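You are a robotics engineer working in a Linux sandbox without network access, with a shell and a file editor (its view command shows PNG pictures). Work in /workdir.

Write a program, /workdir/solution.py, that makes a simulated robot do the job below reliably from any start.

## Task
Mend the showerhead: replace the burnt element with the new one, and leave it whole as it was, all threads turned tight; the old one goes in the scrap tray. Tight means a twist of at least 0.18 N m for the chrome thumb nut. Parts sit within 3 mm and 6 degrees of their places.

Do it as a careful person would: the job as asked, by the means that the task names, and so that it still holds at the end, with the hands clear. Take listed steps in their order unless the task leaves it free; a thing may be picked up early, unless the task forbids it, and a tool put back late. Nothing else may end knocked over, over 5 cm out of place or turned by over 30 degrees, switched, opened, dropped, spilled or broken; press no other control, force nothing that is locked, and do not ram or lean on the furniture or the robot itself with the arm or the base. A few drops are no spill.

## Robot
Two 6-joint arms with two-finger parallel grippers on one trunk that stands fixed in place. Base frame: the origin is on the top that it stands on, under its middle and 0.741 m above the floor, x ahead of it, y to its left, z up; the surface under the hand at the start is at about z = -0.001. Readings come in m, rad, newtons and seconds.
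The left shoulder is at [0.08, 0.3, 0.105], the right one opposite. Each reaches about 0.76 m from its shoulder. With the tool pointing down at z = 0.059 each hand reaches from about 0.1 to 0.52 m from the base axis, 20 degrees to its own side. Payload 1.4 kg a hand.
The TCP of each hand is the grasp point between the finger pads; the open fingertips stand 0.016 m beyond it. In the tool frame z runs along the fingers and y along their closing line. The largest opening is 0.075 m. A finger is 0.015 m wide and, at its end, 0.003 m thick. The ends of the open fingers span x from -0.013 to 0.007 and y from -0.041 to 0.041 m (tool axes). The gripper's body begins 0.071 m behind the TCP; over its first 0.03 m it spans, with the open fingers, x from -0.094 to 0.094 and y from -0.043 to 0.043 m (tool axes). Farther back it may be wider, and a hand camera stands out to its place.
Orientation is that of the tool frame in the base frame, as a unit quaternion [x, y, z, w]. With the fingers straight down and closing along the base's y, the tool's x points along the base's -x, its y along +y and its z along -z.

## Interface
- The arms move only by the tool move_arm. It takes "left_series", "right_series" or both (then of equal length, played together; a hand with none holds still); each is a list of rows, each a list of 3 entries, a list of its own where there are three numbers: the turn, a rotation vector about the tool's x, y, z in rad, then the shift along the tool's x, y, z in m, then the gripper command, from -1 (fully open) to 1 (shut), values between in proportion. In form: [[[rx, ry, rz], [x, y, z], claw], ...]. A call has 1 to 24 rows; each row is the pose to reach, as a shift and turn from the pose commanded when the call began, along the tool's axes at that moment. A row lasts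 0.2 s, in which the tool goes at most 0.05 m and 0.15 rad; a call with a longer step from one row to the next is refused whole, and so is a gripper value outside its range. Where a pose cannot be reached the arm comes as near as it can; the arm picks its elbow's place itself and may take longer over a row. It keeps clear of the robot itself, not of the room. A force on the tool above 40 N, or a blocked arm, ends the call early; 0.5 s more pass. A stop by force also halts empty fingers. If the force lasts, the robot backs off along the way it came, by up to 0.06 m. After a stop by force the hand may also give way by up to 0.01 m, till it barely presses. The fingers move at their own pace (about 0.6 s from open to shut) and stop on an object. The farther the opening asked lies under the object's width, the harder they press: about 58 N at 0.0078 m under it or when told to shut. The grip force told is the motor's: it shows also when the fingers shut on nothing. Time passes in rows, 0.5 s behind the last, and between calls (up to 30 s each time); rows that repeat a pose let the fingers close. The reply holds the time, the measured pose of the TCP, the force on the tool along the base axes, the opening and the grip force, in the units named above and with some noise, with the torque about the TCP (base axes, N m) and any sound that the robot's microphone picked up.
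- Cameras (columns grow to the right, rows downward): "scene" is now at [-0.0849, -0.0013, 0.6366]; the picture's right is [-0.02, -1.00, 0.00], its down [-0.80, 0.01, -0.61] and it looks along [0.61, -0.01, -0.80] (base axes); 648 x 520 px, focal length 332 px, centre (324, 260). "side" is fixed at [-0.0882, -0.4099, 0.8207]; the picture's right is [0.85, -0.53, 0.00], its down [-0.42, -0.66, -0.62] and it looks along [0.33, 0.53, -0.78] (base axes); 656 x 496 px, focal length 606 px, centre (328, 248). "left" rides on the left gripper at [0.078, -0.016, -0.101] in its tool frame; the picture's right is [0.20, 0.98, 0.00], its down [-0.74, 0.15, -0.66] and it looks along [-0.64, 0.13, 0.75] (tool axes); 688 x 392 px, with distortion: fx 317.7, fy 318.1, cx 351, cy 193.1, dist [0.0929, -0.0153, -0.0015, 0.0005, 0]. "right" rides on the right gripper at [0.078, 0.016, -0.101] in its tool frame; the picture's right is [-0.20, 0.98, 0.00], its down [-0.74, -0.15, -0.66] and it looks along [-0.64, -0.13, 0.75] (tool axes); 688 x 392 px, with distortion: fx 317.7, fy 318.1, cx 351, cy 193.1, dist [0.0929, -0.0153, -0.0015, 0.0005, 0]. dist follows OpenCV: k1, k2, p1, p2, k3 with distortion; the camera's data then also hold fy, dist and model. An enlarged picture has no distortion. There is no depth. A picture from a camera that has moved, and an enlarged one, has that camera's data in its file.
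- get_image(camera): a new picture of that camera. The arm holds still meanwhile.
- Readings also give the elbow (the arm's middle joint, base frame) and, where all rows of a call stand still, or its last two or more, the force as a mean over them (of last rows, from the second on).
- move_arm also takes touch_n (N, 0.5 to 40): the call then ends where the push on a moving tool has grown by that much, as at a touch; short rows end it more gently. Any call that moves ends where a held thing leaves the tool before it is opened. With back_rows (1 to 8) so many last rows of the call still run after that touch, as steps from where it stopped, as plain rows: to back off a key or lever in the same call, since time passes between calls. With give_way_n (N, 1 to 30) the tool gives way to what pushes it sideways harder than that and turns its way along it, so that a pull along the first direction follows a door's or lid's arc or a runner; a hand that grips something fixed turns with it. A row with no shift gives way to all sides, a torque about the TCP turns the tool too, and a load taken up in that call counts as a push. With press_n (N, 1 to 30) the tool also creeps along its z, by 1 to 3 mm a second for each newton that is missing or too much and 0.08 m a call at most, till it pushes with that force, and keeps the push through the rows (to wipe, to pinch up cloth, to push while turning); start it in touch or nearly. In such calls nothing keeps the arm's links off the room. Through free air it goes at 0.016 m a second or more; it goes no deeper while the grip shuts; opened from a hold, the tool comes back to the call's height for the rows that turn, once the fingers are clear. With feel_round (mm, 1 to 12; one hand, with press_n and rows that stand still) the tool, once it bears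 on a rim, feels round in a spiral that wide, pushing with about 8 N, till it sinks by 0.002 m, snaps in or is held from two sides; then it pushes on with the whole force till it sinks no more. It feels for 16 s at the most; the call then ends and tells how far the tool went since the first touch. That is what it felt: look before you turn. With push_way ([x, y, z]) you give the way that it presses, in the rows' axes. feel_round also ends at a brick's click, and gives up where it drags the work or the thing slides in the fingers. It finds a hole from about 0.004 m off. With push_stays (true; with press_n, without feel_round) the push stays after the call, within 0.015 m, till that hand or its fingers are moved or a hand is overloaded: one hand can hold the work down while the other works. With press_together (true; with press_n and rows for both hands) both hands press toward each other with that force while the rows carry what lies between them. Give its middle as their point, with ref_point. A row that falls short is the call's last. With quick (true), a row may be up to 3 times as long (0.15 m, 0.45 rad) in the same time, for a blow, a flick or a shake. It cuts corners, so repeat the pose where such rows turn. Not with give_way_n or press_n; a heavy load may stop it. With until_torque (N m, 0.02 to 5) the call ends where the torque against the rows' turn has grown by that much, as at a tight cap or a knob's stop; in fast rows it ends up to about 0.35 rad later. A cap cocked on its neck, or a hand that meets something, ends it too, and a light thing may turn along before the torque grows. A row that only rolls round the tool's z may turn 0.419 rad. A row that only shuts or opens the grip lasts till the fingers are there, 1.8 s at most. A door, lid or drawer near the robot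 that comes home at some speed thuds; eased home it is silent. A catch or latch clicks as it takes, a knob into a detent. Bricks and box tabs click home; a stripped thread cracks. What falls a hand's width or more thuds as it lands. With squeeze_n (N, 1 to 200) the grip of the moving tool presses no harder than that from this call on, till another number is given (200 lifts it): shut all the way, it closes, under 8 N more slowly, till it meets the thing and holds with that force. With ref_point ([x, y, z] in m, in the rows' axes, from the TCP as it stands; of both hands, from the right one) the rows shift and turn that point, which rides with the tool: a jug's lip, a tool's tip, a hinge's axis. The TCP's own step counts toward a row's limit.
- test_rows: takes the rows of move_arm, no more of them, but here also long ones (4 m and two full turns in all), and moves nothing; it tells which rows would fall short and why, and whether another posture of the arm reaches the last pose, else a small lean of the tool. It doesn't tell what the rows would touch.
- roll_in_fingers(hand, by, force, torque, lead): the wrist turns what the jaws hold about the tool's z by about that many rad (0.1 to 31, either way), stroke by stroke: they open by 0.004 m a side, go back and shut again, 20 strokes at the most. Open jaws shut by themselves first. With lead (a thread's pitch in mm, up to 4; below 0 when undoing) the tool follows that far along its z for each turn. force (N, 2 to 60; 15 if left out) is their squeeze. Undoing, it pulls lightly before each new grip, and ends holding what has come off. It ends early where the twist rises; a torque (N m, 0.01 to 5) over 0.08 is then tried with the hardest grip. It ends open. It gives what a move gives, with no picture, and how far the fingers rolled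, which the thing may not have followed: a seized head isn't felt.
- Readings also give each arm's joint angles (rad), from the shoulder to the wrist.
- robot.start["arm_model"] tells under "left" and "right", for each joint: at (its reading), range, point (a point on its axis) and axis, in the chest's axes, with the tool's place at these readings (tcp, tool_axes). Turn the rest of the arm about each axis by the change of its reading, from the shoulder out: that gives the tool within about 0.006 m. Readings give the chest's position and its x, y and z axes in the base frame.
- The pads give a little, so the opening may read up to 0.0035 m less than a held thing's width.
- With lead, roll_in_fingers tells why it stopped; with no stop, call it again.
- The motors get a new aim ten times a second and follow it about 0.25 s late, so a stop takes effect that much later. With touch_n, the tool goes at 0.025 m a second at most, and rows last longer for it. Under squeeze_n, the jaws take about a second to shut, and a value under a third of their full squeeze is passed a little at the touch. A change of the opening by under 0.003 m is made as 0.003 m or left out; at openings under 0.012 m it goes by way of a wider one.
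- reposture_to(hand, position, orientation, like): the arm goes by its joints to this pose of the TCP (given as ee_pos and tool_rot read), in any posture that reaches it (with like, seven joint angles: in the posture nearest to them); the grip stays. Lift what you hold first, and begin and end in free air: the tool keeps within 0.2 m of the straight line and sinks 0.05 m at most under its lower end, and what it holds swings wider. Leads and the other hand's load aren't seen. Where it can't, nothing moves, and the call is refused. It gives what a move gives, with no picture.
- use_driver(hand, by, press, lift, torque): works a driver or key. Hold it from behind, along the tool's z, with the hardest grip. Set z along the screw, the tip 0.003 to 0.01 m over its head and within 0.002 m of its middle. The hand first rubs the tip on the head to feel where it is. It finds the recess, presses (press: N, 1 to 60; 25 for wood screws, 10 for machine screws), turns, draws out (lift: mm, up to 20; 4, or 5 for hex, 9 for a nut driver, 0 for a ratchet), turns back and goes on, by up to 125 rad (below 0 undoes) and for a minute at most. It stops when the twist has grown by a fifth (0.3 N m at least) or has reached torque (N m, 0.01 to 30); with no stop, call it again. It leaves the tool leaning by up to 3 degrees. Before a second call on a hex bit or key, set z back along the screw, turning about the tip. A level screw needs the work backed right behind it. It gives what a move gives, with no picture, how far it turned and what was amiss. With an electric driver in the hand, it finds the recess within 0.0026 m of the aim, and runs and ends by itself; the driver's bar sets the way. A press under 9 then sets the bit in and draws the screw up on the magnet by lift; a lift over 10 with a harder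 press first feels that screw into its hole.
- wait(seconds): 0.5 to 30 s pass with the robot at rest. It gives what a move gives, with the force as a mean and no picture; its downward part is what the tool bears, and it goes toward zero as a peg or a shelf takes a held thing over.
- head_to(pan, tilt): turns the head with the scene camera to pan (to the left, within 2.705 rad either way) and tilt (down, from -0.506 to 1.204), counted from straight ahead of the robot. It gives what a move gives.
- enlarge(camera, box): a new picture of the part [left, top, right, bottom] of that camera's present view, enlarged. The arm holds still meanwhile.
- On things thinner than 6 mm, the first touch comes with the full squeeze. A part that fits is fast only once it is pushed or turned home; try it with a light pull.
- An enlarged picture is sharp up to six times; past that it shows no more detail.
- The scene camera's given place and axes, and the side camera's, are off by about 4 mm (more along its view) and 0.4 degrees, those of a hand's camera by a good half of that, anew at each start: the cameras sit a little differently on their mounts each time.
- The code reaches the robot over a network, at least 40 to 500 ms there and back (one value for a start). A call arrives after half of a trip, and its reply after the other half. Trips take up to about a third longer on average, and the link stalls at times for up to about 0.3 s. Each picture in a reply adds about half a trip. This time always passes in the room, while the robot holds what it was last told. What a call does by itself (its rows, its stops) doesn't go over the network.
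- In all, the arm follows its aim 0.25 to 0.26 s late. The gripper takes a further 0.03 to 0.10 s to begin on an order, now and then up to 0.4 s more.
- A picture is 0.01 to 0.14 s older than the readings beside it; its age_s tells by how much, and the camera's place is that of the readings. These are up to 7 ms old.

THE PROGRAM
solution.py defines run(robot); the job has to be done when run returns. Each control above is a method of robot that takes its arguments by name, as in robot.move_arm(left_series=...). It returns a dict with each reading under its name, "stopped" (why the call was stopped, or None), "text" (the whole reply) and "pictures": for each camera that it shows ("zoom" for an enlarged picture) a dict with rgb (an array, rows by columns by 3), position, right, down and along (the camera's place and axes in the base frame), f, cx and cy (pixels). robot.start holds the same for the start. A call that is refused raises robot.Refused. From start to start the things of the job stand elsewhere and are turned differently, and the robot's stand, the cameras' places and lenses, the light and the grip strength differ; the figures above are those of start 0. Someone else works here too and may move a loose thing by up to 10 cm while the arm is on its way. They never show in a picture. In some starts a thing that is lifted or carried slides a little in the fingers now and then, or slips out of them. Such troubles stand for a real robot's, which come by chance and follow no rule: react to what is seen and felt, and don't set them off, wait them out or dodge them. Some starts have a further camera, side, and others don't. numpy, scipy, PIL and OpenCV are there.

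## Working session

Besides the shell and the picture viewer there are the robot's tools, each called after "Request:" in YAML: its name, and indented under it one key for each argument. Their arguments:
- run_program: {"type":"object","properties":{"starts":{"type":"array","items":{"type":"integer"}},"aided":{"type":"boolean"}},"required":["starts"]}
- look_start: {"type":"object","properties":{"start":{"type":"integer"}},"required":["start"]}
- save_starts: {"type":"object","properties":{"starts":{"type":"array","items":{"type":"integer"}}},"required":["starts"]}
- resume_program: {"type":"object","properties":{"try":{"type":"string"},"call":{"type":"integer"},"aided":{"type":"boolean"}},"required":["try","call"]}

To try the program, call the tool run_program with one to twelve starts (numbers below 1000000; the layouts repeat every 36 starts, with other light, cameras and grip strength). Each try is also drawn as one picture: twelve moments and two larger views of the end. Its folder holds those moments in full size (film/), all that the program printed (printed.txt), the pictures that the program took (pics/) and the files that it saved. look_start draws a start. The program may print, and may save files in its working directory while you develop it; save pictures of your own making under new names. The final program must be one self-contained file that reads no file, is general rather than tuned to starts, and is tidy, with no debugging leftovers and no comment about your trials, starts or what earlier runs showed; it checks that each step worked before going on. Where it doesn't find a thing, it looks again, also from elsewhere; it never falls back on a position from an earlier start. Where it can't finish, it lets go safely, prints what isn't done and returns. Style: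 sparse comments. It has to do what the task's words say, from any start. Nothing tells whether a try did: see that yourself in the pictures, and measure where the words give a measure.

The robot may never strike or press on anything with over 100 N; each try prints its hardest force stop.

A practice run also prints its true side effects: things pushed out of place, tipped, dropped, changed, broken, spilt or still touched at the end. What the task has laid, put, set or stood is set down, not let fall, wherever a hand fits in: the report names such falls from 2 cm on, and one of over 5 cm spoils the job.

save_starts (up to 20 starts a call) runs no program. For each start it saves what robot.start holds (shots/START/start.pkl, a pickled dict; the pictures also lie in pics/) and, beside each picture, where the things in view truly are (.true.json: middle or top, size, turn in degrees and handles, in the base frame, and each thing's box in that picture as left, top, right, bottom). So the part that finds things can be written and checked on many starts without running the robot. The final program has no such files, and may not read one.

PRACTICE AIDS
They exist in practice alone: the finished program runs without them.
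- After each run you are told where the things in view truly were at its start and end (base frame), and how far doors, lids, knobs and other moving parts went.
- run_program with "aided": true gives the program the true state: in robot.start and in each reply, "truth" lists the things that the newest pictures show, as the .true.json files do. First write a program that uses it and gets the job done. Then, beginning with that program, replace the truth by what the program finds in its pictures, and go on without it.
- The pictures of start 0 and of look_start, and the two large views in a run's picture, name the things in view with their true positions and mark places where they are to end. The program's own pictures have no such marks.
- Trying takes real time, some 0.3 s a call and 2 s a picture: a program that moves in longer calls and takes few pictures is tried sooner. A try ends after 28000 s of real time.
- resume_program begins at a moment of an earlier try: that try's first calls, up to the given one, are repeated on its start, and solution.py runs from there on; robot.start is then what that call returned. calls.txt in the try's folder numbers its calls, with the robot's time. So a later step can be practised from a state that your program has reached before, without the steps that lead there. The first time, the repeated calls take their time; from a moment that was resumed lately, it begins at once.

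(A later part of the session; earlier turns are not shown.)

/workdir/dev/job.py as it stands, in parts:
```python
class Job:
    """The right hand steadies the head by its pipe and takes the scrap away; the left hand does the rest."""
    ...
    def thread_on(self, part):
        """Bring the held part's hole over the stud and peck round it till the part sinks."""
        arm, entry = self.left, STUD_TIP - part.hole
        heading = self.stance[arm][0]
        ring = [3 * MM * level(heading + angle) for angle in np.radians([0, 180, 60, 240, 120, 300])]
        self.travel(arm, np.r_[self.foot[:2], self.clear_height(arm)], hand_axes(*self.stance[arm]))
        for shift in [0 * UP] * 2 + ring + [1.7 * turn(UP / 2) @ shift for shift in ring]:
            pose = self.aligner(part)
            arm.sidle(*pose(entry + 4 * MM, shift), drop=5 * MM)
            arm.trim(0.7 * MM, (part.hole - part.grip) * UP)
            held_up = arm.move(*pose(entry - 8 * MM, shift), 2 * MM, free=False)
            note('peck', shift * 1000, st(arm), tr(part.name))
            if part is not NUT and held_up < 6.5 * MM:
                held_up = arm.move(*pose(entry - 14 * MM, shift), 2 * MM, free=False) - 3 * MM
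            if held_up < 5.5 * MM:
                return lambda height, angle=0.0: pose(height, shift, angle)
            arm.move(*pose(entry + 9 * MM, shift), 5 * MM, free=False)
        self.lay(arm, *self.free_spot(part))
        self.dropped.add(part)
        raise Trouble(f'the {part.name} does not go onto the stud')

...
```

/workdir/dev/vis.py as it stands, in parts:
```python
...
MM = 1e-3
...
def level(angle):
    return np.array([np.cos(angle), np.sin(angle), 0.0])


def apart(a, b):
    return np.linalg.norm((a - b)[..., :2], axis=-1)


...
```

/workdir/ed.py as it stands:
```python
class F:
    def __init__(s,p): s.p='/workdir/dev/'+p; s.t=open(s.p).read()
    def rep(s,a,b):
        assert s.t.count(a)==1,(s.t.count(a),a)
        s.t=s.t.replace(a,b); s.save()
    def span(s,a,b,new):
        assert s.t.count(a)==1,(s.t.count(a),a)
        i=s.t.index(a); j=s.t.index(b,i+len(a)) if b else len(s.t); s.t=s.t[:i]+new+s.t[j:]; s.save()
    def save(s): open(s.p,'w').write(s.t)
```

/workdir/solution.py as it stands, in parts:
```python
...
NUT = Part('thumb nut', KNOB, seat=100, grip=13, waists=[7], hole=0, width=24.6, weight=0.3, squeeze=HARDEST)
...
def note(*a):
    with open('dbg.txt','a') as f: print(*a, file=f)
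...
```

```bash
cd /workdir && cat dev/hooks.py dev/main.py dev/x2.py dev/x3.py dev/x4.py mk.sh sm.sh lg.sh fin.py dev/shapes.py
```

```text
import pickle, time, traceback
np.set_printoptions(precision=3, suppress=True, linewidth=200)
def note(*a):
    with open('dbg.txt','a') as f: print(*a, file=f)
TRUTH={}; NCALL=[0]; VIEWS=[]
_call=Link.call
def call(self,name,**k):
    NCALL[0]+=1; r=_call(self,name,**k)
    for t in r.get('truth',[]):
        o=TRUTH.get(t['name'])
        if o and o['centre'][2]<.12 and 'centre' in t and 'centre' in o and np.linalg.norm(np.subtract(t['centre'],o['centre']))>.02 and min(np.linalg.norm(np.subtract(t['centre'],self.state[s+'_ee_pos'])) for s in('left','right'))>.06: note('MOVED',NCALL[0],t['name'],o['centre'],t['centre'],t.get('tilt'))
        if 'centre' in t: TRUTH[t['name']]=t
    if r['stopped']: note('STOP',NCALL[0],r['stopped'],r.get('left_ee_pos'),r.get('right_ee_pos'))
    if r.get('heard'): note('HEARD',NCALL[0],r['heard'])
    return r
Link.call=call
def st(a): return f"#{NCALL[0]} miss={((a.pose()[0]-a.aim()[0])*1000).round(1)} F={a.read('force')} Tz={a.read('torque')[2]} w={a.read('grip_width')*1000:.1f}"
def tr(*keys): return ' | '.join(f"{n.split()[0 if 'element' in n else -1]}:{(np.array(t['centre'])*1000).round().astype(int)} y{t['yaw']:.0f} t{t.get('tilt')}" for k in keys for n,t in TRUTH.items() if k in n)
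def keep(tag,v):
    VIEWS.append((f'{tag} {NCALL[0]}',dict(rgb=v.rgb,position=v.eye,right=v.axes[0],down=v.axes[1],along=v.axes[2],f=v.f,cx=v.centre[0]+.5,cy=v.centre[1]+.5),dict(TRUTH))); return v
PARTS={p.name:p for p in (OLD,NEW,CHAMBER,PLATE,NUT)}
def run(robot):
    class P(pickle.Pickler):
        def persistent_id(s,o):
            if o is robot: return 'robot'
            if o is robot.Refused: return 'refused'
            if isinstance(o,Part): return o.name
            if isinstance(o,type) and o in (Job,Arm,Link,Camera,Trouble): return o.__name__
    class U(pickle.Unpickler):
        def persistent_load(s,k): return {'robot':robot,'refused':robot.Refused,**PARTS}.get(k) or globals()[k]
    first=0
    if RESUME:
        job,first,NCALL[0],t=U(open(RESUME,'rb')).load(); TRUTH.update(t); job.link.state.update(robot.start)
    else: job=Job(robot)
    try:
        for i,(name,*step) in list(enumerate(job.steps()))[first:]:
            P(open(f'c{i}.pkl','wb')).dump((job,i,NCALL[0],TRUTH)); note('==',i,name,NCALL[0],job.link.state['time'])
            job.persist(*step)
        note('== DONE',NCALL[0],tr(''))
    except Exception: note('== FAIL',traceback.format_exc())
    pickle.dump(VIEWS,open('views.pkl','wb'))


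def run(robot):
    job = Job(robot)
    steps = job.steps()
    for done, (_, *step) in enumerate(steps):
        try:
            job.persist(*step)
        except job.troubles as trouble:
            job.give_up()
            print(f'Stopped: {trouble}. Not done: {", ".join(name for name, *_ in steps[done:])}.')
            return
    print(f'The showerhead is mended; its thumb nut was tightened with {job.twist:.2f} N m.')

def drop(self,part,tilt,h,roll=0):
    L=self.left; note('=== DROP',part.name,tilt,h)
    self.persist(self.fetch,L,part)
    spot,R=self.free_spot(part); hd=L.heading(spot)
    ax=L.aim()[1].T@UP; opts=[turn(r*level(hd))@hand_axes(hd,t) for t in np.arange(0,1.5,.1) for r in np.arange(-2.8,2.9,.2)]
    R=next(R for R in sorted(opts,key=lambda R:abs(np.arccos((R@ax)[2])-tilt)) if (L.hull(spot+h*UP,R,.075)[:,2]>.02).all() and L.can_visit((spot+h*UP,R)))
    note('tilt',np.arccos((R@ax)[2])); self.travel(L,spot+h*UP,R); L.fingers(.075); self.link.call('wait',seconds=1); L.fingers(0)
    note('dropped',NCALL[0],tr(part.name))
    self.recover()
    try:
        self.persist(self.fetch,L,part); self.lay(L,*self.free_spot(part)); self.dropped.discard(part)
    except Trouble as e: note('=== LOST',e)
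def probe(self):
    L=self.left; self.fast,self.dropped={OLD},set(); L.part=CHAMBER; self.stack.remove(CHAMBER); L.width=0; L.give_in(); NCALL[0]=338
    self.recover(); self.persist(self.take_off,CHAMBER)
    for a in DROPS: drop(self,*a)
Job.steps=lambda self:[0]*5+[('probe',lambda:probe(self)),('end',lambda:0)]
_p=Job.persist
Job.persist=lambda s,f,*a: f() if not a else _p(s,f,*a)
DROPS=[(NUT,1.45,.07),(NUT,1.45,.045),(CHAMBER,1.6,.05)]

def slip(self,arm,part,off):
    note('=== DROP',part.name,off)
    self.travel(arm,np.r_[self.foot[:2]+off,self.clear_height(arm)],hand_axes(*self.stance[arm])); arm.fingers(.075); self.link.call('wait',seconds=1); arm.fingers(0)
    note('dropped',NCALL[0],tr(part.name)); self.recover()
def probe(self):
    L,R=self.arms; self.fast,self.dropped={OLD},set(); L.part=CHAMBER; self.stack.remove(CHAMBER); L.width=0; L.give_in(); NCALL[0]=338
    self.recover()
    self.persist(self.put_on,CHAMBER)
    for part,off in ((PLATE,[.02,.035]),):
        self.persist(self.fetch,L,part); slip(self,L,part,off); self.persist(self.put_on,part)
    self.persist(self.fetch,L,NUT); slip(self,L,NUT,[0,.025]); self.persist(self.put_on,NUT)
Job.steps=lambda self:[0]*5+[('probe',lambda:probe(self)),('end',lambda:0)]
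_p=Job.persist
Job.persist=lambda s,f,*a: f() if not a else _p(s,f,*a)

def probe(self):
    L,R=self.arms; self.fast,self.dropped={OLD},set(); L.part=CHAMBER; self.stack.remove(CHAMBER); L.width=0; L.give_in(); NCALL[0]=338
    self.recover(); self.unsteady()
    for a in self.arms:
        for plan,trays in self.survey(a): note(a.side,plan.table,trays)
        self.park(a)
    self.steady=lambda:0
    self.fetch(L,NUT); self.travel(L,np.r_[self.foot[:2],.15],hand_axes(*self.stance[L])); self.give_up()
Job.steps=lambda self:[0]*5+[('probe',lambda:probe(self)),('end',lambda:0)]
_p=Job.persist
Job.persist=lambda s,f,*a: f() if not a else _p(s,f,*a)
cd /workdir; cat dev/vis.py dev/shapes.py dev/scene.py dev/arm.py dev/job.py dev/hooks.py > solution.py; echo "RESUME='${1:+/workdir/runs/$1.pkl}'" >> solution.py; python -c "import solution"
for d in $(ls -dv runs/$1_*); do echo "## ${d#runs/} $(grep '^== [0-9]' $d/dbg.txt | awk '{printf "%s:%s ",$2,$(NF-1)}')"; ./lg.sh "${d#runs/}/../${d#runs/}" >/dev/null 2>&1; cat $d/dbg.txt | sed 's/  */ /g' | grep -E '^(== [DF]|TROUBLE|STOP|SHORT|MOVED|HEARD|stance|.*Error)' | grep -vE 'HEARD [0-9]* (pop|snap)$' | sed 's/) body:.*//; s/; the commanded pose is now the measured one//; s/\(DONE [0-9]*\).*/\1/' | cut -c1-${2:-130}; done
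cat runs/$1/dbg.txt | sed 's/  */ /g; s/\[ /[/g; s/ \]/]/g; s/\(\.[0-9][0-9][0-9]\)[0-9]*/\1/g'
import re,sys
src='"""Replace the burnt element of an electric showerhead."""\n'+''.join(open(f'/workdir/dev/{n}.py').read() for n in 'vis shapes scene arm job main'.split())
src=''.join(l for l in src.splitlines(True) if not re.match(r'\s*(note|keep)\(',l))
src=re.sub(r'\b_dev = ','',src)
compile(src,'solution.py','exec')
open(sys.argv[1] if len(sys.argv)>1 else '/workdir/solution.py','w').write(src)
print(len(src.splitlines()),'lines; long:',[i+1 for i,l in enumerate(src.splitlines()) if len(l)>120])


class Part:
    """Seat is the height of its foot in the head. Grip, waists (grips when it lies) and hole count from that foot.

    Lengths are given in mm, weight and squeeze in N.
    """

    def __init__(self, name, outline, seat, grip, waists, hole, width, weight, squeeze):
        self.name, self.shape, self.weight, self.squeeze = name, Shape(outline), weight, squeeze
        self.seated = [(r, h + seat, crease) for r, h, crease in outline]
        self.seat, self.grip, self.hole, self.width, *self.waists = np.array([seat, grip, hole, width, *waists]) * MM
        self.opening = self.width + 18 * MM


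HARDEST = 200
BODY = [(0, 0, 0), (37, 0, 0), (46, 5.6, 0), (53.1, 20, 0), (56, 40, 0), (56, 52, 0), (53.6, 52, 1), (52, 52, 1),
        (49.6, 52, 0), (49.6, 40, 0), (22.15, 40, 0), (22.15, 46.2, 1), (19.3, 46.2, 0), (19.3, 40, 0),
        (14.7, 40, 1), (13.2, 40, 1), (8.7, 40, 1), (7.2, 40, 1), (2.65, 40, 0), (2.65, 110, 0), (1.5, 111, 0),
        (0, 111, 0)]
ELEMENT = [(0, 0, 0), (18, 0, 0), (18.5, 0.5, 0), (18.5, 5.35, 0), (17.85, 6, 1), (12, 6, -1), (12, 26.4, -1),
           (13.5, 26.4, 0), (13.5, 35.35, 0), (12.85, 36, 1), (4.1, 36, 1), (0, 36, 0)]
CUP = [(24.2, 0, 1), (26.75, 0, 1), (26.75, 38.4, 0), (24.95, 42, 1), (3.45, 42, 1), (0, 42, 0), (0, 39, -1),
       (24.2, 39, -1)]
DOME = [(0, 0, 0), (49, 0, -1), (49, 6, 0), (56, 6, 0), (56, 10, 0), (54.1, 26, 0), (49.1, 37, 0), (44, 40, 0),
        (17, 40, 1), (16.1, 52.3, 0), (14.9, 54, 1), (3.45, 54, 1), (0, 54, 0)]
KNOB = [(3, 0, 1), (12.7, 0, 1), (12.85, 13, 0), (9.95, 17, 1), (0, 17.5, -1), (0, 12, -1), (3, 12, -1)]
OLD = Part('burnt element', ELEMENT, seat=40, grip=34.5, waists=[29, 17], hole=0, width=25.5, weight=0.3, squeeze=30)
NEW = Part('new element', ELEMENT, seat=40, grip=34.5, waists=[29, 17], hole=0, width=25.5, weight=0.3, squeeze=30)
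CHAMBER = Part('heating chamber', CUP, seat=40, grip=36, waists=[24], hole=39, width=53, weight=0.3, squeeze=25)
PLATE = Part('spray plate', DOME, seat=46, grip=53, waists=[53], hole=37, width=30.5, weight=0.9, squeeze=30)
NUT = Part('thumb nut', KNOB, seat=100, grip=13, waists=[7], hole=0, width=24.6, weight=0.3, squeeze=HARDEST)
PIPE = Shape([(0, 0, -1), (13.5, 0, -1), (13.5, 0.1, 0), (13.5, 29, 0), (10.5, 29, 1), (10.5, 42, 0), (0, 42, 0)])
POST = Shape([(0, 0, 0), (14, 0, 0), (14, 39, 0), (0, 39, 0)])
STUD = Shape([(0, 0, -1), (2.65, 0, 0), (2.65, 10, 0), (1.5, 11, 0), (0, 11, 0)])
PIPE_HEIGHT, PIPE_WIDTH, RIM, STUD_TIP = 25 * MM, 26 * MM, 52 * MM, 111 * MM
LEAD, TIGHT, HEAD_WEIGHT = 1 * MM / (2 * np.pi), 0.18, 5.0
PARTS_TRAY, SCRAP_TRAY, TRAY_FLOOR = (0.26, 0.2), (0.18, 0.13), 4 * MM


def head_shape(stack):
    if PLATE in stack:
        stud = [(2.65, 100, 0)] + BODY[-3:]
        return Shape(BODY[:5] + [(56, 52, 1)] + PLATE.seated[4:-1] + stud, *[NUT.seated] * (NUT in stack))
    return Shape(BODY, *[part.seated for part in stack[-1:]])
```

```bash
cd /workdir && ./lg.sh 052_start40 | sed -n '/== 11/,/== 12/p' | grep -E '^(peck|inspect|held|TROUBLE|start)' | cut -c1-170 | head -60
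```

```text
inspect [354.4 -65.8 -5.5] [0. -0.1] 0.63 spray plate 0.0 0.67 plate:[351 -67 64] y-122 t0
held [-1.6 0.1 0.5] [-0.1 -0.1 0.] 0.54 nut:[352 -70 129] y-51 t0
peck [0. 0. 0.] #740 miss=[-0.3 -0.6 6.4] F=[-0.4 1.7 0.8] Tz=0.02 w=24.4 nut:[351 -67 109] y-51 t1
held [-1.5 0.3 0.4] [-0.1 -0.3 0.1] 0.53 nut:[353 -69 120] y-51 t0
peck [0. 0. 0.] #746 miss=[0.3 -0.1 7.1] F=[0.7 -0.7 1.9] Tz=0.03 w=24.4 nut:[351 -67 110] y-51 t0
held [-1.2 0.2 0.4] [-0.2 0.2 0.1] 0.52 nut:[350 -67 119] y-51 t1
peck [2.559 -1.566 0.] #759 miss=[-0.1 1.3 7.3] F=[-0.1 -0.3 0.3] Tz=-0.01 w=24.4 nut:[353 -68 110] y-51 t0
held [-1.4 0.4 0.4] [-0.3 0.4 0.1] 0.53 nut:[354 -70 122] y-51 t0
peck [-2.559 1.566 0.] #770 miss=[0.1 -1.9 8.2] F=[0.4 -1. 1.9] Tz=0.01 w=24.4 nut:[349 -68 111] y-51 t1
held [-1.4 0.2 0.4] [-0.2 0.4 0.1] 0.51 nut:[348 -67 121] y-51 t0
peck [2.636 1.433 0.] #782 miss=[0.7 -1.3 8.2] F=[0.5 -2.1 0.9] Tz=-0.02 w=24.4 nut:[355 -67 111] y-51 t0
held [-1. 0.4 0.5] [-0.3 0.7 0.1] 0.52 nut:[355 -66 120] y-51 t0
peck [-2.636 -1.433 0.] #788 miss=[-0. 0.9 7.9] F=[-0.8 0.6 0.5] Tz=0.02 w=24.4 nut:[348 -68 111] y-51 t0
held [-1.4 0.5 0.2] [-0.4 0.7 0.2] 0.52 nut:[349 -69 120] y-51 t0
peck [0.077 2.999 0.] #797 miss=[0.5 1.5 8.] F=[0.1 0.7 0.8] Tz=0.0 w=24.4 nut:[351 -63 111] y-51 t0
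held [-1.2 0.3 0.6] [-0.4 0.6 0.2] 0.52 nut:[352 -64 121] y-51 t0
peck [-0.077 -2.999 0.] #810 miss=[0. -0.3 7.7] F=[0.8 -1.2 1.6] Tz=0.0 w=24.4 nut:[350 -71 111] y-51 t0
held [-1.2 0.4 0.2] [-0.6 0.9 0.3] 0.5 nut:[349 -69 118] y-51 t1
peck [5.094 -0.251 0.] #819 miss=[-0.7 -0.8 7.9] F=[0.6 -0.1 0.8] Tz=-0.03 w=24.4 nut:[356 -68 111] y-51 t1
held [-1.4 0.4 0.4] [-0.5 1.3 0.2] 0.52 nut:[355 -67 120] y-51 t1
peck [-5.094 0.251 0.] #825 miss=[0.3 -1. 8.2] F=[0.8 -0.3 1.3] Tz=0.0 w=24.4 nut:[347 -67 111] y-51 t1
held [-1.3 0.2 0.3] [-0.5 1.4 0.2] 0.52 nut:[346 -66 119] y-51 t1
peck [2.764 4.286 0.] #840 miss=[-1.1 1.7 7.8] F=[-1.7 1.2 2.3] Tz=-0.02 w=24.4 nut:[353 -61 111] y-51 t1
held [-0.9 0.5 0.2] [-0.4 1.3 0.2] 0.54 nut:[353 -61 120] y-51 t0
peck [-2.764 -4.286 0.] #853 miss=[-0.8 0.4 8.2] F=[1.4 -1.7 3.] Tz=0.02 w=24.4 nut:[347 -72 111] y-51 t0
held [-1.3 0.4 0.3] [-0.5 1.7 0.2] 0.51 nut:[346 -70 118] y-51 t1
peck [-2.33 4.537 0.] #858 miss=[-0.9 0.5 7.7] F=[1.2 -0.5 1.6] Tz=-0.03 w=24.4 nut:[348 -62 111] y-51 t1
held [-1.3 0.5 0.4] [-0.4 1.3 0.2] 0.52 nut:[346 -59 117] y-51 t0
peck [2.33 -4.537 0.] #868 miss=[-0. 0. 8.1] F=[0.3 -0.8 1.] Tz=-0.07 w=24.4 nut:[353 -71 111] y-51 t0
TROUBLE 891 put_on Trouble('the thumb nut does not go onto the stud') body:[337 -90 46] y-125 t0 | plate:[352 -67 64] y-118 t0 | new:[353 -67 49] y55 t0 | nut:[303 123 4]
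inspect [356.4 -64.7 -6.] [0.1 0.1] 0.7 spray plate -0.0 0.7 plate:[352 -67 64] y-118 t0
held [0.4 0.5 0.9] [-0.2 0.3 0.1] 0.52 nut:[351 -66 126] y-51 t0
peck [0. 0. 0.] #942 miss=[0.7 0.1 4.] F=[0.7 -1.2 2.2] Tz=0.01 w=24.4 nut:[353 -67 106] y-51 t0
start #946 miss=[0.5 -2.2 3.5] F=[1.5 -0.6 0.1] Tz=0.03 w=24.4 nut:[353 -67 105] y-130 t0
inspect [355.6 -65.1 -5.9] [0.1 0.1] 0.56 thumb nut 6.2 0.69 nut:[353 -66 106] y-129 t0
inspect [355.4 -65. -6.1] [0.2 0.1] 0.58 thumb nut 4.3 0.66 nut:[352 -67 103] y-127 t0
inspect [354.7 -65.3 -5.8] [0.1 -0.1] 0.53 thumb nut 2.2 0.62 nut:[352 -67 101] y-125 t0
inspect [355.9 -63.7 -6.] [0.1 -0.1] 0.57 thumb nut 0.4 0.54 nut:[352 -66 100] y-43 t0
inspect [356.4 -63.8 -5.9] [0.2 -0.1] 0.6 thumb nut 0.4 0.63 nut:[353 -66 100] y-53 t0
```

```bash
cd /workdir && for d in runs/04[3-8]_* runs/050_* runs/052_*; do [ -f $d/dbg.txt ] && echo "$d $(awk '/^== /{s=$0} /^peck/{split(s,a," "); n[a[5]" "a[6]]++} END{for(k in n) printf "%s:%d  ",k,n[k]}' $d/dbg.txt)"; done
```

```text
runs/043_start12 heating chamber:1  new element:1  thumb nut:3  spray plate:1  
runs/043_start13 heating chamber:1  new element:1  thumb nut:2  spray plate:1  
runs/043_start15 heating chamber:1  new element:1  thumb nut:8  spray plate:1  
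runs/043_start17 heating chamber:1  new element:1  thumb nut:1  spray plate:1  
runs/043_start2 heating chamber:1  new element:1  thumb nut:1  spray plate:1  
runs/043_start3 heating chamber:1  new element:1  thumb nut:1  spray plate:1  
runs/043_start36 heating chamber:1  new element:1  thumb nut:2  spray plate:1  
runs/043_start37 heating chamber:1  new element:1  thumb nut:1  spray plate:1  
runs/043_start42 heating chamber:1  new element:1  thumb nut:1  spray plate:1  
runs/043_start43 heating chamber:1  new element:1  thumb nut:1  spray plate:1  
runs/043_start45 heating chamber:1  new element:1  thumb nut:3  spray plate:1  
runs/043_start8 heating chamber:1  new element:1  thumb nut:1  spray plate:1  
runs/044_start13 
runs/045_start13 
runs/046_start13 577.6 :2  
runs/047_start13 577.6 :5  
runs/048_start13 
runs/050_start22 heating chamber:1  new element:1  thumb nut:1  spray plate:1  
runs/050_start24 heating chamber:1  new element:1  thumb nut:1  spray plate:1  
runs/052_start31 heating chamber:1  new element:1  thumb nut:3  spray plate:1  
runs/052_start32 heating chamber:1  new element:1  thumb nut:1  spray plate:1  
runs/052_start33 heating chamber:1  new element:1  thumb nut:2  spray plate:1  
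runs/052_start40 heating chamber:1  new element:2  thumb nut:15  spray plate:1  
```

```bash
cd /workdir && cat > tmp/e.py <<'EOF'
from ed import F
f=F('job.py')
f.rep("""        heading = self.stance[arm][0]
        ring = [3 * MM * level(heading + angle) for angle in np.radians([0, 180, 60, 240, 120, 300])]
""","""        heading, step = self.stance[arm][0], (2 if part is NUT else 3) * MM
        ring = [step * level(heading + angle) for angle in np.radians([0, 180, 60, 240, 120, 300])]
""")
EOF
PYTHONPATH=. python tmp/e.py; grep -n "step \* level" dev/job.py
cat > dev/x5.py <<'EOF'

_persist=Job.persist
def persist(self,step,*a):
    if step.__name__=='put_on':
        part=a[0]; rng=np.random.default_rng(NCALL[0]); at=self.lies[part]
        for _ in range(100):
            new=at+rng.uniform(.07,.1)*level(rng.uniform(0,6.3))
            if new[0]<.45 and apart(new,self.foot)>.13 and .22<apart(new,self.left.base)<.45: break
        else: new=at
        self.lies[part]=new
        if rng.random()<.3: self.dropped.add(part)
        note('MOVED virtual',NCALL[0],part.name,(at*1000).round(),(new*1000).round(),part in self.dropped)
    return _persist(self,step,*a)
Job.persist=persist
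EOF
./mk.sh && cat dev/x5.py >> solution.py && python -c "import solution"; sed -n 150,273p dev/vis.py
```

```text
868:        ring = [step * level(heading + angle) for angle in np.radians([0, 180, 60, 240, 120, 300])]
        return unit(np.concatenate([xy, np.ones_like(xy[..., :1])], -1) @ self.axes)

    def on_level(self, pixels, z):
        ray = self.rays(pixels)
        return self.eye + ray * (z - self.eye[2]) / ray[..., 2:]

    def inside(self, pixels, margin=0):
        return ((pixels >= margin) & (pixels <= self.size - 1 - margin)).all(-1)

    def outline(self, shape, foot, axis, spacing=4.0):
        reach = np.linalg.norm(foot + axis * shape.height / 2 - self.eye)
        points, tangents = shape.edges(self.eye, foot, axis, spacing * reach / self.f)
        at = self.pixels(points)
        along = unit(self.pixels(points + 1e-5 * tangents) - at)
        return points, at, along[:, ::-1] * [1, -1]

    def nearest_edges(self, at, normal, reach):
        """Offset along each normal to the likeliest image edge, and that edge's weight."""
        n = int(2 * reach) + 3
        steps = np.arange(-n - 1, n + 2)
        grid = at[:, None] + normal[:, None] * steps[:, None]
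        along = (normal[:, ::-1] * [1, -1])[:, None]
        lines = [cv2.remap(self.tone, (grid + k * along).astype(np.float32), None, cv2.INTER_LINEAR,
                           borderMode=cv2.BORDER_REPLICATE) for k in (-2, 0, 2)]
        line = sum(lines) / 3
        across = np.linalg.norm(line[:, 2:] - line[:, :-2], axis=2) / 2
        skew = np.linalg.norm(lines[2] - lines[0], axis=2)[:, 2:-2] / 4
        a, b, c = across[:, :-2], across[:, 1:-1], across[:, 2:]
        offset = steps[2:-2] + 0.5 * (c - a) / np.maximum(2 * b - a - c, 1e-6)
        weight = (b >= a) * (b > c) * b ** 2 / (b ** 2 + 0.02 ** 2 + (3 * skew) ** 2)
        best = (weight * b ** 0.3 * np.exp(-0.5 * (offset / reach) ** 2)).argmax(1)
        pick = np.arange(len(at)), best
        return offset[pick].clip(-n, n), weight[pick]

    def fit(self, shape, foot, axis, play=5 * MM, lean=0.05, reach=6.0):
        """Refine a pose on the image's edges; play and lean say how far off it may be."""
        mid = shape.height / 2
        start, axis0 = foot + mid * axis, axis
        centre = start.copy()
        prior = np.diag(np.r_[np.ones(3) / play, np.ones(3) / lean] ** 2)
        for width in np.r_[np.geomspace(reach, 1.5, 6), 1.5, 1.5]:
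            points, at, normal = self.outline(shape, centre - mid * axis, axis)
            ok = self.inside(at, 4)
            if ok.sum() < 12:
                return foot, axis0, 0.0
            points, at, normal = points[ok], at[ok], normal[ok]
            offset, weight = self.nearest_edges(at, normal, width)
            slope = np.stack([((self.pixels(points + 1e-6 * e) - at) * normal).sum(1) for e in np.eye(3)], 1) * 1e6
            jac = np.c_[slope, np.cross(points - centre, slope)]
            pull = prior @ np.r_[start - centre, np.cross(axis, axis0)]
            step = np.zeros(6)
            for scale in np.geomspace(width, max(0.7, width / 3), 4):
                w = 0.5 * weight / (1 + ((offset - jac @ step) / scale) ** 2) ** 2
                step = np.linalg.solve(jac.T * w @ jac + prior, jac.T * w @ offset + pull)
            centre, axis = centre + step[:3], turn(step[3:]) @ axis
        return centre - mid * axis, axis, float(np.mean(weight * np.exp(-0.5 * (offset - jac @ step) ** 2)))

    def search(self, shape, foot, axis, play, lean=0.05, depths=(0.0,)):
        """Slide the outline over the image, within play of foot, and fit the best matches."""
        shrink, ways = 3, 12
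        lift = axis * shape.height / 2
        reach = np.linalg.norm(foot + lift - self.eye)
        n = int(play / reach * self.f / shrink) + 1
        tone = cv2.resize(self.tone, None, fx=1 / shrink, fy=1 / shrink, interpolation=cv2.INTER_AREA)
        gx, gy = cv2.Sobel(tone, -1, 1, 0) / 8, cv2.Sobel(tone, -1, 0, 1) / 8
        maps = []
        for angle in np.arange(ways) * np.pi / ways:
            across = ((gx * np.cos(angle) + gy * np.sin(angle)) ** 2).sum(2)
            skew = ((gy * np.cos(angle) - gx * np.sin(angle)) ** 2).sum(2)
            match = (across / (across + 9 * skew + 0.04 ** 2)).astype(np.float32)
            maps.append(np.pad(cv2.GaussianBlur(match, (0, 0), 1), 2 * n + 2, constant_values=0.1))
        guesses = []
        for depth in depths:
            centre = self.eye + (foot + lift - self.eye) * (1 + depth / reach)
            _, at, normal = self.outline(shape, centre - lift, axis, 6)
            ok = self.inside(at, -n * shrink)
            cells = np.round((at[ok] + 0.5) / shrink - 0.5).astype(int) + n + 2
            way = np.round(np.arctan2(normal[ok, 1], normal[ok, 0]) / np.pi * ways).astype(int) % ways
            votes = np.zeros((2 * n + 1, 2 * n + 1), np.float32)
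            for (x, y), k in zip(cells, way):
                votes += maps[k][y:y + 2 * n + 1, x:x + 2 * n + 1] / len(way)
            for y, x in np.argwhere((votes == cv2.dilate(votes, np.ones((5, 5)))) & (votes > 0.8 * votes.max())):
                ray = self.rays(self.pixels(centre) + shrink * np.array([x - n, y - n]))
                guesses.append((self.eye + ray * (reach + depth) - lift, votes[y, x]))
        starts = [guess for guess, _ in best_first(guesses)[:4]] + [foot]
        return best_first(self.fit(shape, start, axis, min(play, 10 * MM), lean) for start in starts)[0]

    def resting(self, shape, spot, axis, play, give, lean=0.01):
        """Find a shape that rests within play of spot, at that height within give."""
        half = shape.height / 2
        middle = spot + shape.depth(half, axis) * UP
        foot, found, _ = self.search(shape, middle - half * axis, axis, play, lean, np.arange(-2, 3) * play / 4)
        middle = self.on_level(self.pixels(foot + half * found), middle[2])
        return self.search(shape, middle - half * axis, axis, give, 1.5 * lean, (-give, 0, give))

    def standing(self, shape, spot, play, give):
        return self.resting(shape, spot, UP, play, give)[::2]

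    def support(self, shape, foot, axis):
        """How well the image's edges bear the outline out all the way round."""
        _, at, normal = self.outline(shape, foot, axis)
        offset, weight = self.nearest_edges(at, normal, 1.5)
        found = weight * np.exp(-0.5 * offset ** 2) * self.inside(at, 4)
        angle = np.arctan2(*(at - self.pixels(foot + shape.height / 2 * axis)).T)
        sector = (angle // (np.pi / 6)).astype(int) % 12
        means = np.bincount(sector, found, 12) / np.bincount(sector, minlength=12).clip(1)
        return np.sort(means)[2:8].mean()

    def fallen(self, shape, spot, play):
        """Likely poses of a shape that stands or lies near spot, the best first."""
        fits = [self.resting(shape, spot, axis, play, 6 * MM, 0.1)
                for axis in [UP, -UP] + [level(angle) for angle in np.radians(np.arange(0, 360, 30))]]
        return best_first((foot, axis, self.support(shape, foot, axis)) for foot, axis, _ in fits)

    def tumbled(self, shape, spot, play):
        """Likely poses of a shape that leans on something near spot, the best first."""
        def search(foot, axis, play, depths):
            foot, axis, score = self.search(shape, foot, axis, play, 0.2, depths)
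            return foot, axis, self.support(shape, foot, axis)

        middle = spot + shape.height / 2 * UP
        axes = [np.sqrt(1 - z * z) * level(2.4 * i) + z * UP for i, z in enumerate(np.linspace(0.99, -0.99, 100))]
        fits = [search(middle - shape.height / 2 * axis, axis, play, np.arange(-3, 4) * play / 4) for axis in axes]
        return best_first(search(foot, axis, 15 * MM, (-0.01, 0, 0.01)) for foot, axis, _ in best_first(fits)[:10])
```

Request:
run_program:
  starts: [31,33,19,21,23,25,27,29,34,35]
  aided: true

```text
start 31: the program ran to its end; ended at 1620 s after 985 calls; force stops 0; side effects: none; picture: runs/053_start31/film.png
truly, at the start (base frame, m): shower head body middle [0.294, -0.071, 0.051], turned -120.0 degrees; pale blue spray plate middle [0.308, -0.047, 0.068], turned -120.0 degrees; new element middle [0.256, 0.204, 0.017], turned -119.0 degrees; chrome thumb nut middle [0.308, -0.047, 0.104], turned -120.0 degrees; scrap tray inside top [0.243, -0.296, -0.001], turned -94.0 degrees; scrap tray middle [0.243, -0.296, 0.002], turned -94.0 degrees; shower parts tray middle [0.271, 0.19, 0.002], turned -86.0 degrees; shower head leaflet middle [0.525, -0.099, 0.128], turned -89.0 degrees
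truly, at the end (base frame, m): shower head body middle [0.309, -0.071, 0.051], turned -113.0 degrees; pale blue spray plate middle [0.32, -0.045, 0.068], turned -112.0 degrees; new element middle [0.32, -0.045, 0.054], turned -131.0 degrees; chrome thumb nut middle [0.32, -0.045, 0.104], turned -128.0 degrees; burnt element middle [0.292, -0.288, 0.017], turned -155.0 degrees; scrap tray inside top [0.243, -0.296, -0.001], turned -94.0 degrees; scrap tray middle [0.243, -0.296, 0.002], turned -94.0 degrees; shower parts tray middle [0.271, 0.19, 0.002], turned -86.0 degrees

start 33: the program ran to its end; ended at 1517 s after 982 calls; force stops 0; side effects: none; picture: runs/053_start33/film.png
truly, at the start (base frame, m): shower head body middle [0.314, 0.074, 0.055], turned -91.0 degrees; pale blue spray plate middle [0.314, 0.102, 0.072], turned -91.0 degrees; new element middle [0.256, 0.376, 0.021], turned 23.0 degrees; chrome thumb nut middle [0.314, 0.102, 0.108], turned -91.0 degrees; scrap tray inside top [0.296, -0.143, 0.003], turned -61.0 degrees; shower head leaflet middle [0.557, 0.243, 0.132], turned -89.0 degrees; shower parts tray middle [0.269, 0.36, 0.006], turned -99.0 degrees; scrap tray middle [0.296, -0.143, 0.006], turned -61.0 degrees
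truly, at the end (base frame, m): shower head body middle [0.321, 0.08, 0.055], turned -91.0 degrees; pale blue spray plate middle [0.322, 0.107, 0.072], turned -84.0 degrees; new element middle [0.322, 0.108, 0.058], turned 4.0 degrees; chrome thumb nut middle [0.322, 0.108, 0.108], turned -4.0 degrees; burnt element middle [0.274, -0.172, 0.021], turned -123.0 degrees; scrap tray inside top [0.296, -0.142, 0.003], turned -61.0 degrees; shower parts tray middle [0.269, 0.36, 0.006], turned -99.0 degrees; scrap tray middle [0.296, -0.142, 0.006], turned -61.0 degrees

start 19: the program ran to its end; ended at 1618 s after 1065 calls; force stops 0; side effects: none; picture: runs/053_start19/film.png
truly, at the start (base frame, m): shower head body middle [0.313, -0.041, 0.054], turned -143.0 degrees; pale blue spray plate middle [0.335, -0.024, 0.072], turned -143.0 degrees; new element middle [0.282, 0.27, 0.021], turned 30.0 degrees; chrome thumb nut middle [0.335, -0.024, 0.107], turned -143.0 degrees; scrap tray inside top [0.272, -0.258, 0.003], turned -97.0 degrees; shower parts tray middle [0.332, 0.273, 0.005], turned -102.0 degrees; scrap tray middle [0.272, -0.258, 0.005], turned -97.0 degrees; shower head leaflet middle [0.563, -0.07, 0.131], turned -102.0 degrees
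truly, at the end (base frame, m): shower head body middle [0.327, -0.043, 0.054], turned -143.0 degrees; pale blue spray plate middle [0.349, -0.025, 0.072], turned -132.0 degrees; chrome thumb nut middle [0.349, -0.026, 0.108], turned -85.0 degrees; burnt element middle [0.283, -0.259, 0.021], turned -148.0 degrees; scrap tray inside top [0.272, -0.258, 0.003], turned -97.0 degrees; scrap tray middle [0.272, -0.258, 0.005], turned -97.0 degrees; shower parts tray middle [0.332, 0.273, 0.005], turned -102.0 degrees

start 21: the program ran to its end; ended at 1727 s after 992 calls; force stops 0; side effects: none; picture: runs/053_start21/film.png
truly, at the start (base frame, m): shower head body middle [0.371, 0.021, 0.051], turned -84.0 degrees; pale blue spray plate middle [0.369, 0.049, 0.068], turned -84.0 degrees; new element middle [0.281, 0.27, 0.017], turned 98.0 degrees; chrome thumb nut middle [0.369, 0.049, 0.104], turned -84.0 degrees; scrap tray inside top [0.246, -0.204, -0.001], turned -109.0 degrees; shower parts tray middle [0.31, 0.274, 0.002], turned -105.0 degrees; scrap tray middle [0.246, -0.204, 0.002], turned -109.0 degrees; shower head leaflet middle [0.563, 0.005, 0.128], turned -95.0 degrees
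truly, at the end (base frame, m): shower head body middle [0.373, 0.022, 0.051], turned -91.0 degrees; pale blue spray plate middle [0.373, 0.049, 0.068], turned -75.0 degrees; new element middle [0.374, 0.05, 0.053], turned 114.0 degrees; chrome thumb nut middle [0.374, 0.05, 0.104], turned 0.0 degrees; burnt element middle [0.248, -0.202, 0.017], turned -114.0 degrees; scrap tray inside top [0.246, -0.204, -0.001], turned -109.0 degrees; shower parts tray middle [0.31, 0.274, 0.002], turned -105.0 degrees; scrap tray middle [0.246, -0.204, 0.002], turned -109.0 degrees

start 23: the program ran to its end; ended at 747 s after 495 calls; force stops 0; side effects: none; picture: runs/053_start23/film.png
truly, at the start (base frame, m): shower head body middle [0.308, 0.079, 0.048], turned -82.0 degrees; pale blue spray plate middle [0.304, 0.107, 0.066], turned -82.0 degrees; new element middle [0.218, 0.343, 0.015], turned 71.0 degrees; chrome thumb nut middle [0.304, 0.107, 0.102], turned -82.0 degrees; scrap tray inside top [0.253, -0.144, -0.003], turned -99.0 degrees; shower parts tray middle [0.278, 0.338, -0.001], turned -89.0 degrees; scrap tray middle [0.253, -0.144, -0.001], turned -99.0 degrees; shower head leaflet middle [0.517, 0.067, 0.126], turned -93.0 degrees
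truly, at the end (base frame, m): shower head body middle [0.311, 0.08, 0.048], turned -83.0 degrees; pale blue spray plate middle [0.326, 0.322, 0.024], turned -81.0 degrees; new element middle [0.221, 0.343, 0.015], turned 66.0 degrees; chrome thumb nut middle [0.465, 0.35, 0.002], turned -94.0 degrees; burnt element middle [0.253, -0.144, 0.015], turned -102.0 degrees; scrap tray inside top [0.253, -0.144, -0.003], turned -99.0 degrees; shower parts tray middle [0.278, 0.338, -0.001], turned -89.0 degrees; shower head leaflet middle [0.517, 0.067, 0.126], turned -93.0 degrees; scrap tray middle [0.253, -0.144, -0.001], turned -99.0 degrees

start 25: the program ran to its end; ended at 1587 s after 1019 calls; force stops 0; side effects: none; picture: runs/053_start25/film.png
truly, at the start (base frame, m): shower head body middle [0.257, -0.023, 0.053], turned -114.0 degrees; pale blue spray plate middle [0.268, 0.002, 0.07], turned -114.0 degrees; new element middle [0.265, 0.256, 0.019], turned -86.0 degrees; chrome thumb nut middle [0.268, 0.002, 0.106], turned -114.0 degrees; scrap tray inside top [0.306, -0.224, 0.001], turned -94.0 degrees; shower parts tray middle [0.298, 0.237, 0.004], turned -87.0 degrees; scrap tray middle [0.306, -0.224, 0.004], turned -94.0 degrees; shower head leaflet middle [0.59, 0.0, 0.13], turned -78.0 degrees
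truly, at the end (base frame, m): shower head body middle [0.269, -0.015, 0.053], turned -114.0 degrees; pale blue spray plate middle [0.28, 0.01, 0.07], turned -106.0 degrees; new element middle [0.281, 0.01, 0.056], turned -123.0 degrees; chrome thumb nut middle [0.281, 0.01, 0.106], turned -136.0 degrees; burnt element middle [0.312, -0.221, 0.019], turned -141.0 degrees; scrap tray inside top [0.306, -0.224, 0.001], turned -94.0 degrees; shower parts tray middle [0.298, 0.237, 0.004], turned -87.0 degrees; scrap tray middle [0.306, -0.224, 0.004], turned -94.0 degrees

start 27: the program ran to its end; ended at 1152 s after 537 calls; force stops 0; side effects: none; picture: runs/053_start27/film.png
truly, at the start (base frame, m): shower head body middle [0.187, 0.034, 0.053], turned -88.0 degrees; pale blue spray plate middle [0.186, 0.062, 0.07], turned -88.0 degrees; new element middle [0.225, 0.278, 0.019], turned -162.0 degrees; chrome thumb nut middle [0.186, 0.062, 0.106], turned -88.0 degrees; scrap tray inside top [0.263, -0.164, 0.001], turned -106.0 degrees; shower parts tray middle [0.256, 0.307, 0.004], turned -86.0 degrees; scrap tray middle [0.263, -0.164, 0.004], turned -106.0 degrees; shower head leaflet middle [0.558, -0.022, 0.13], turned -86.0 degrees
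truly, at the end (base frame, m): shower head body middle [0.193, 0.038, 0.053], turned -87.0 degrees; grey heating chamber middle [0.322, 0.331, 0.022], turned -81.0 degrees; pale blue spray plate middle [0.367, 0.114, 0.024], turned -119.0 degrees; new element middle [0.225, 0.278, 0.019], turned -162.0 degrees; chrome thumb nut middle [0.318, 0.468, 0.006], turned -70.0 degrees; burnt element middle [0.275, -0.165, 0.019], turned -126.0 degrees; scrap tray inside top [0.263, -0.164, 0.001], turned -106.0 degrees; shower parts tray middle [0.256, 0.307, 0.004], turned -86.0 degrees; scrap tray middle [0.263, -0.164, 0.004], turned -106.0 degrees

start 29: the program ran to its end; ended at 1063 s after 579 calls; force stops 0; side effects: none; picture: runs/053_start29/film.png
truly, at the start (base frame, m): shower head body middle [0.34, -0.012, 0.055], turned -83.0 degrees; pale blue spray plate middle [0.336, 0.016, 0.073], turned -83.0 degrees; new element middle [0.251, 0.265, 0.022], turned 148.0 degrees; chrome thumb nut middle [0.336, 0.016, 0.109], turned -83.0 degrees; scrap tray inside top [0.307, -0.219, 0.004], turned -61.0 degrees; shower parts tray middle [0.292, 0.278, 0.006], turned -92.0 degrees; scrap tray middle [0.307, -0.219, 0.006], turned -61.0 degrees; shower head leaflet middle [0.553, -0.055, 0.132], turned -91.0 degrees
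truly, at the end (base frame, m): shower head body middle [0.345, -0.008, 0.055], turned -82.0 degrees; grey heating chamber middle [0.342, 0.252, 0.025], turned -98.0 degrees; pale blue spray plate middle [0.34, 0.471, 0.027], turned -55.0 degrees; new element middle [0.251, 0.265, 0.022], turned 148.0 degrees; chrome thumb nut middle [0.222, 0.095, 0.009], turned -48.0 degrees; burnt element middle [0.296, -0.228, 0.022], turned -112.0 degrees; scrap tray inside top [0.307, -0.219, 0.004], turned -61.0 degrees; shower parts tray middle [0.293, 0.278, 0.006], turned -92.0 degrees; scrap tray middle [0.307, -0.219, 0.006], turned -61.0 degrees

start 34: the program ran to its end; ended at 1545 s after 1028 calls; force stops 0; side effects: none; picture: runs/053_start34/film.png
truly, at the start (base frame, m): shower head body middle [0.271, 0.024, 0.051], turned -135.0 degrees; pale blue spray plate middle [0.29, 0.044, 0.069], turned -135.0 degrees; new element middle [0.248, 0.342, 0.018], turned 141.0 degrees; chrome thumb nut middle [0.29, 0.044, 0.105], turned -135.0 degrees; scrap tray inside top [0.271, -0.171, 0.0], turned -95.0 degrees; shower parts tray middle [0.3, 0.314, 0.002], turned -92.0 degrees; scrap tray middle [0.271, -0.171, 0.002], turned -95.0 degrees; shower head leaflet middle [0.545, 0.029, 0.129], turned -90.0 degrees
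truly, at the end (base frame, m): shower head body middle [0.279, 0.026, 0.051], turned -135.0 degrees; pale blue spray plate middle [0.298, 0.045, 0.069], turned -134.0 degrees; new element middle [0.299, 0.046, 0.054], turned 64.0 degrees; chrome thumb nut middle [0.299, 0.046, 0.105], turned -65.0 degrees; burnt element middle [0.298, -0.172, 0.018], turned -131.0 degrees; scrap tray inside top [0.271, -0.171, 0.0], turned -95.0 degrees; shower parts tray middle [0.3, 0.314, 0.002], turned -92.0 degrees; scrap tray middle [0.271, -0.171, 0.002], turned -95.0 degrees

start 35: the program ran to its end; ended at 1686 s after 1076 calls; force stops 0; side effects: none; picture: runs/053_start35/film.png
truly, at the start (base frame, m): shower head body middle [0.286, -0.127, 0.053], turned -50.0 degrees; pale blue spray plate middle [0.268, -0.105, 0.071], turned -50.0 degrees; new element middle [0.267, 0.071, 0.02], turned -99.0 degrees; chrome thumb nut middle [0.268, -0.105, 0.106], turned -50.0 degrees; scrap tray inside top [0.268, -0.352, 0.002], turned -63.0 degrees; scrap tray middle [0.268, -0.352, 0.004], turned -63.0 degrees; shower parts tray middle [0.272, 0.136, 0.004], turned -97.0 degrees; shower head leaflet middle [0.549, -0.039, 0.13], turned -100.0 degrees
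truly, at the end (base frame, m): shower head body middle [0.298, -0.118, 0.053], turned -51.0 degrees; pale blue spray plate middle [0.281, -0.097, 0.071], turned -81.0 degrees; chrome thumb nut middle [0.28, -0.097, 0.107], turned -8.0 degrees; burnt element middle [0.317, -0.35, 0.02], turned -146.0 degrees; scrap tray inside top [0.268, -0.352, 0.002], turned -63.0 degrees; scrap tray middle [0.268, -0.352, 0.004], turned -63.0 degrees; shower parts tray middle [0.272, 0.136, 0.004], turned -97.0 degrees
```

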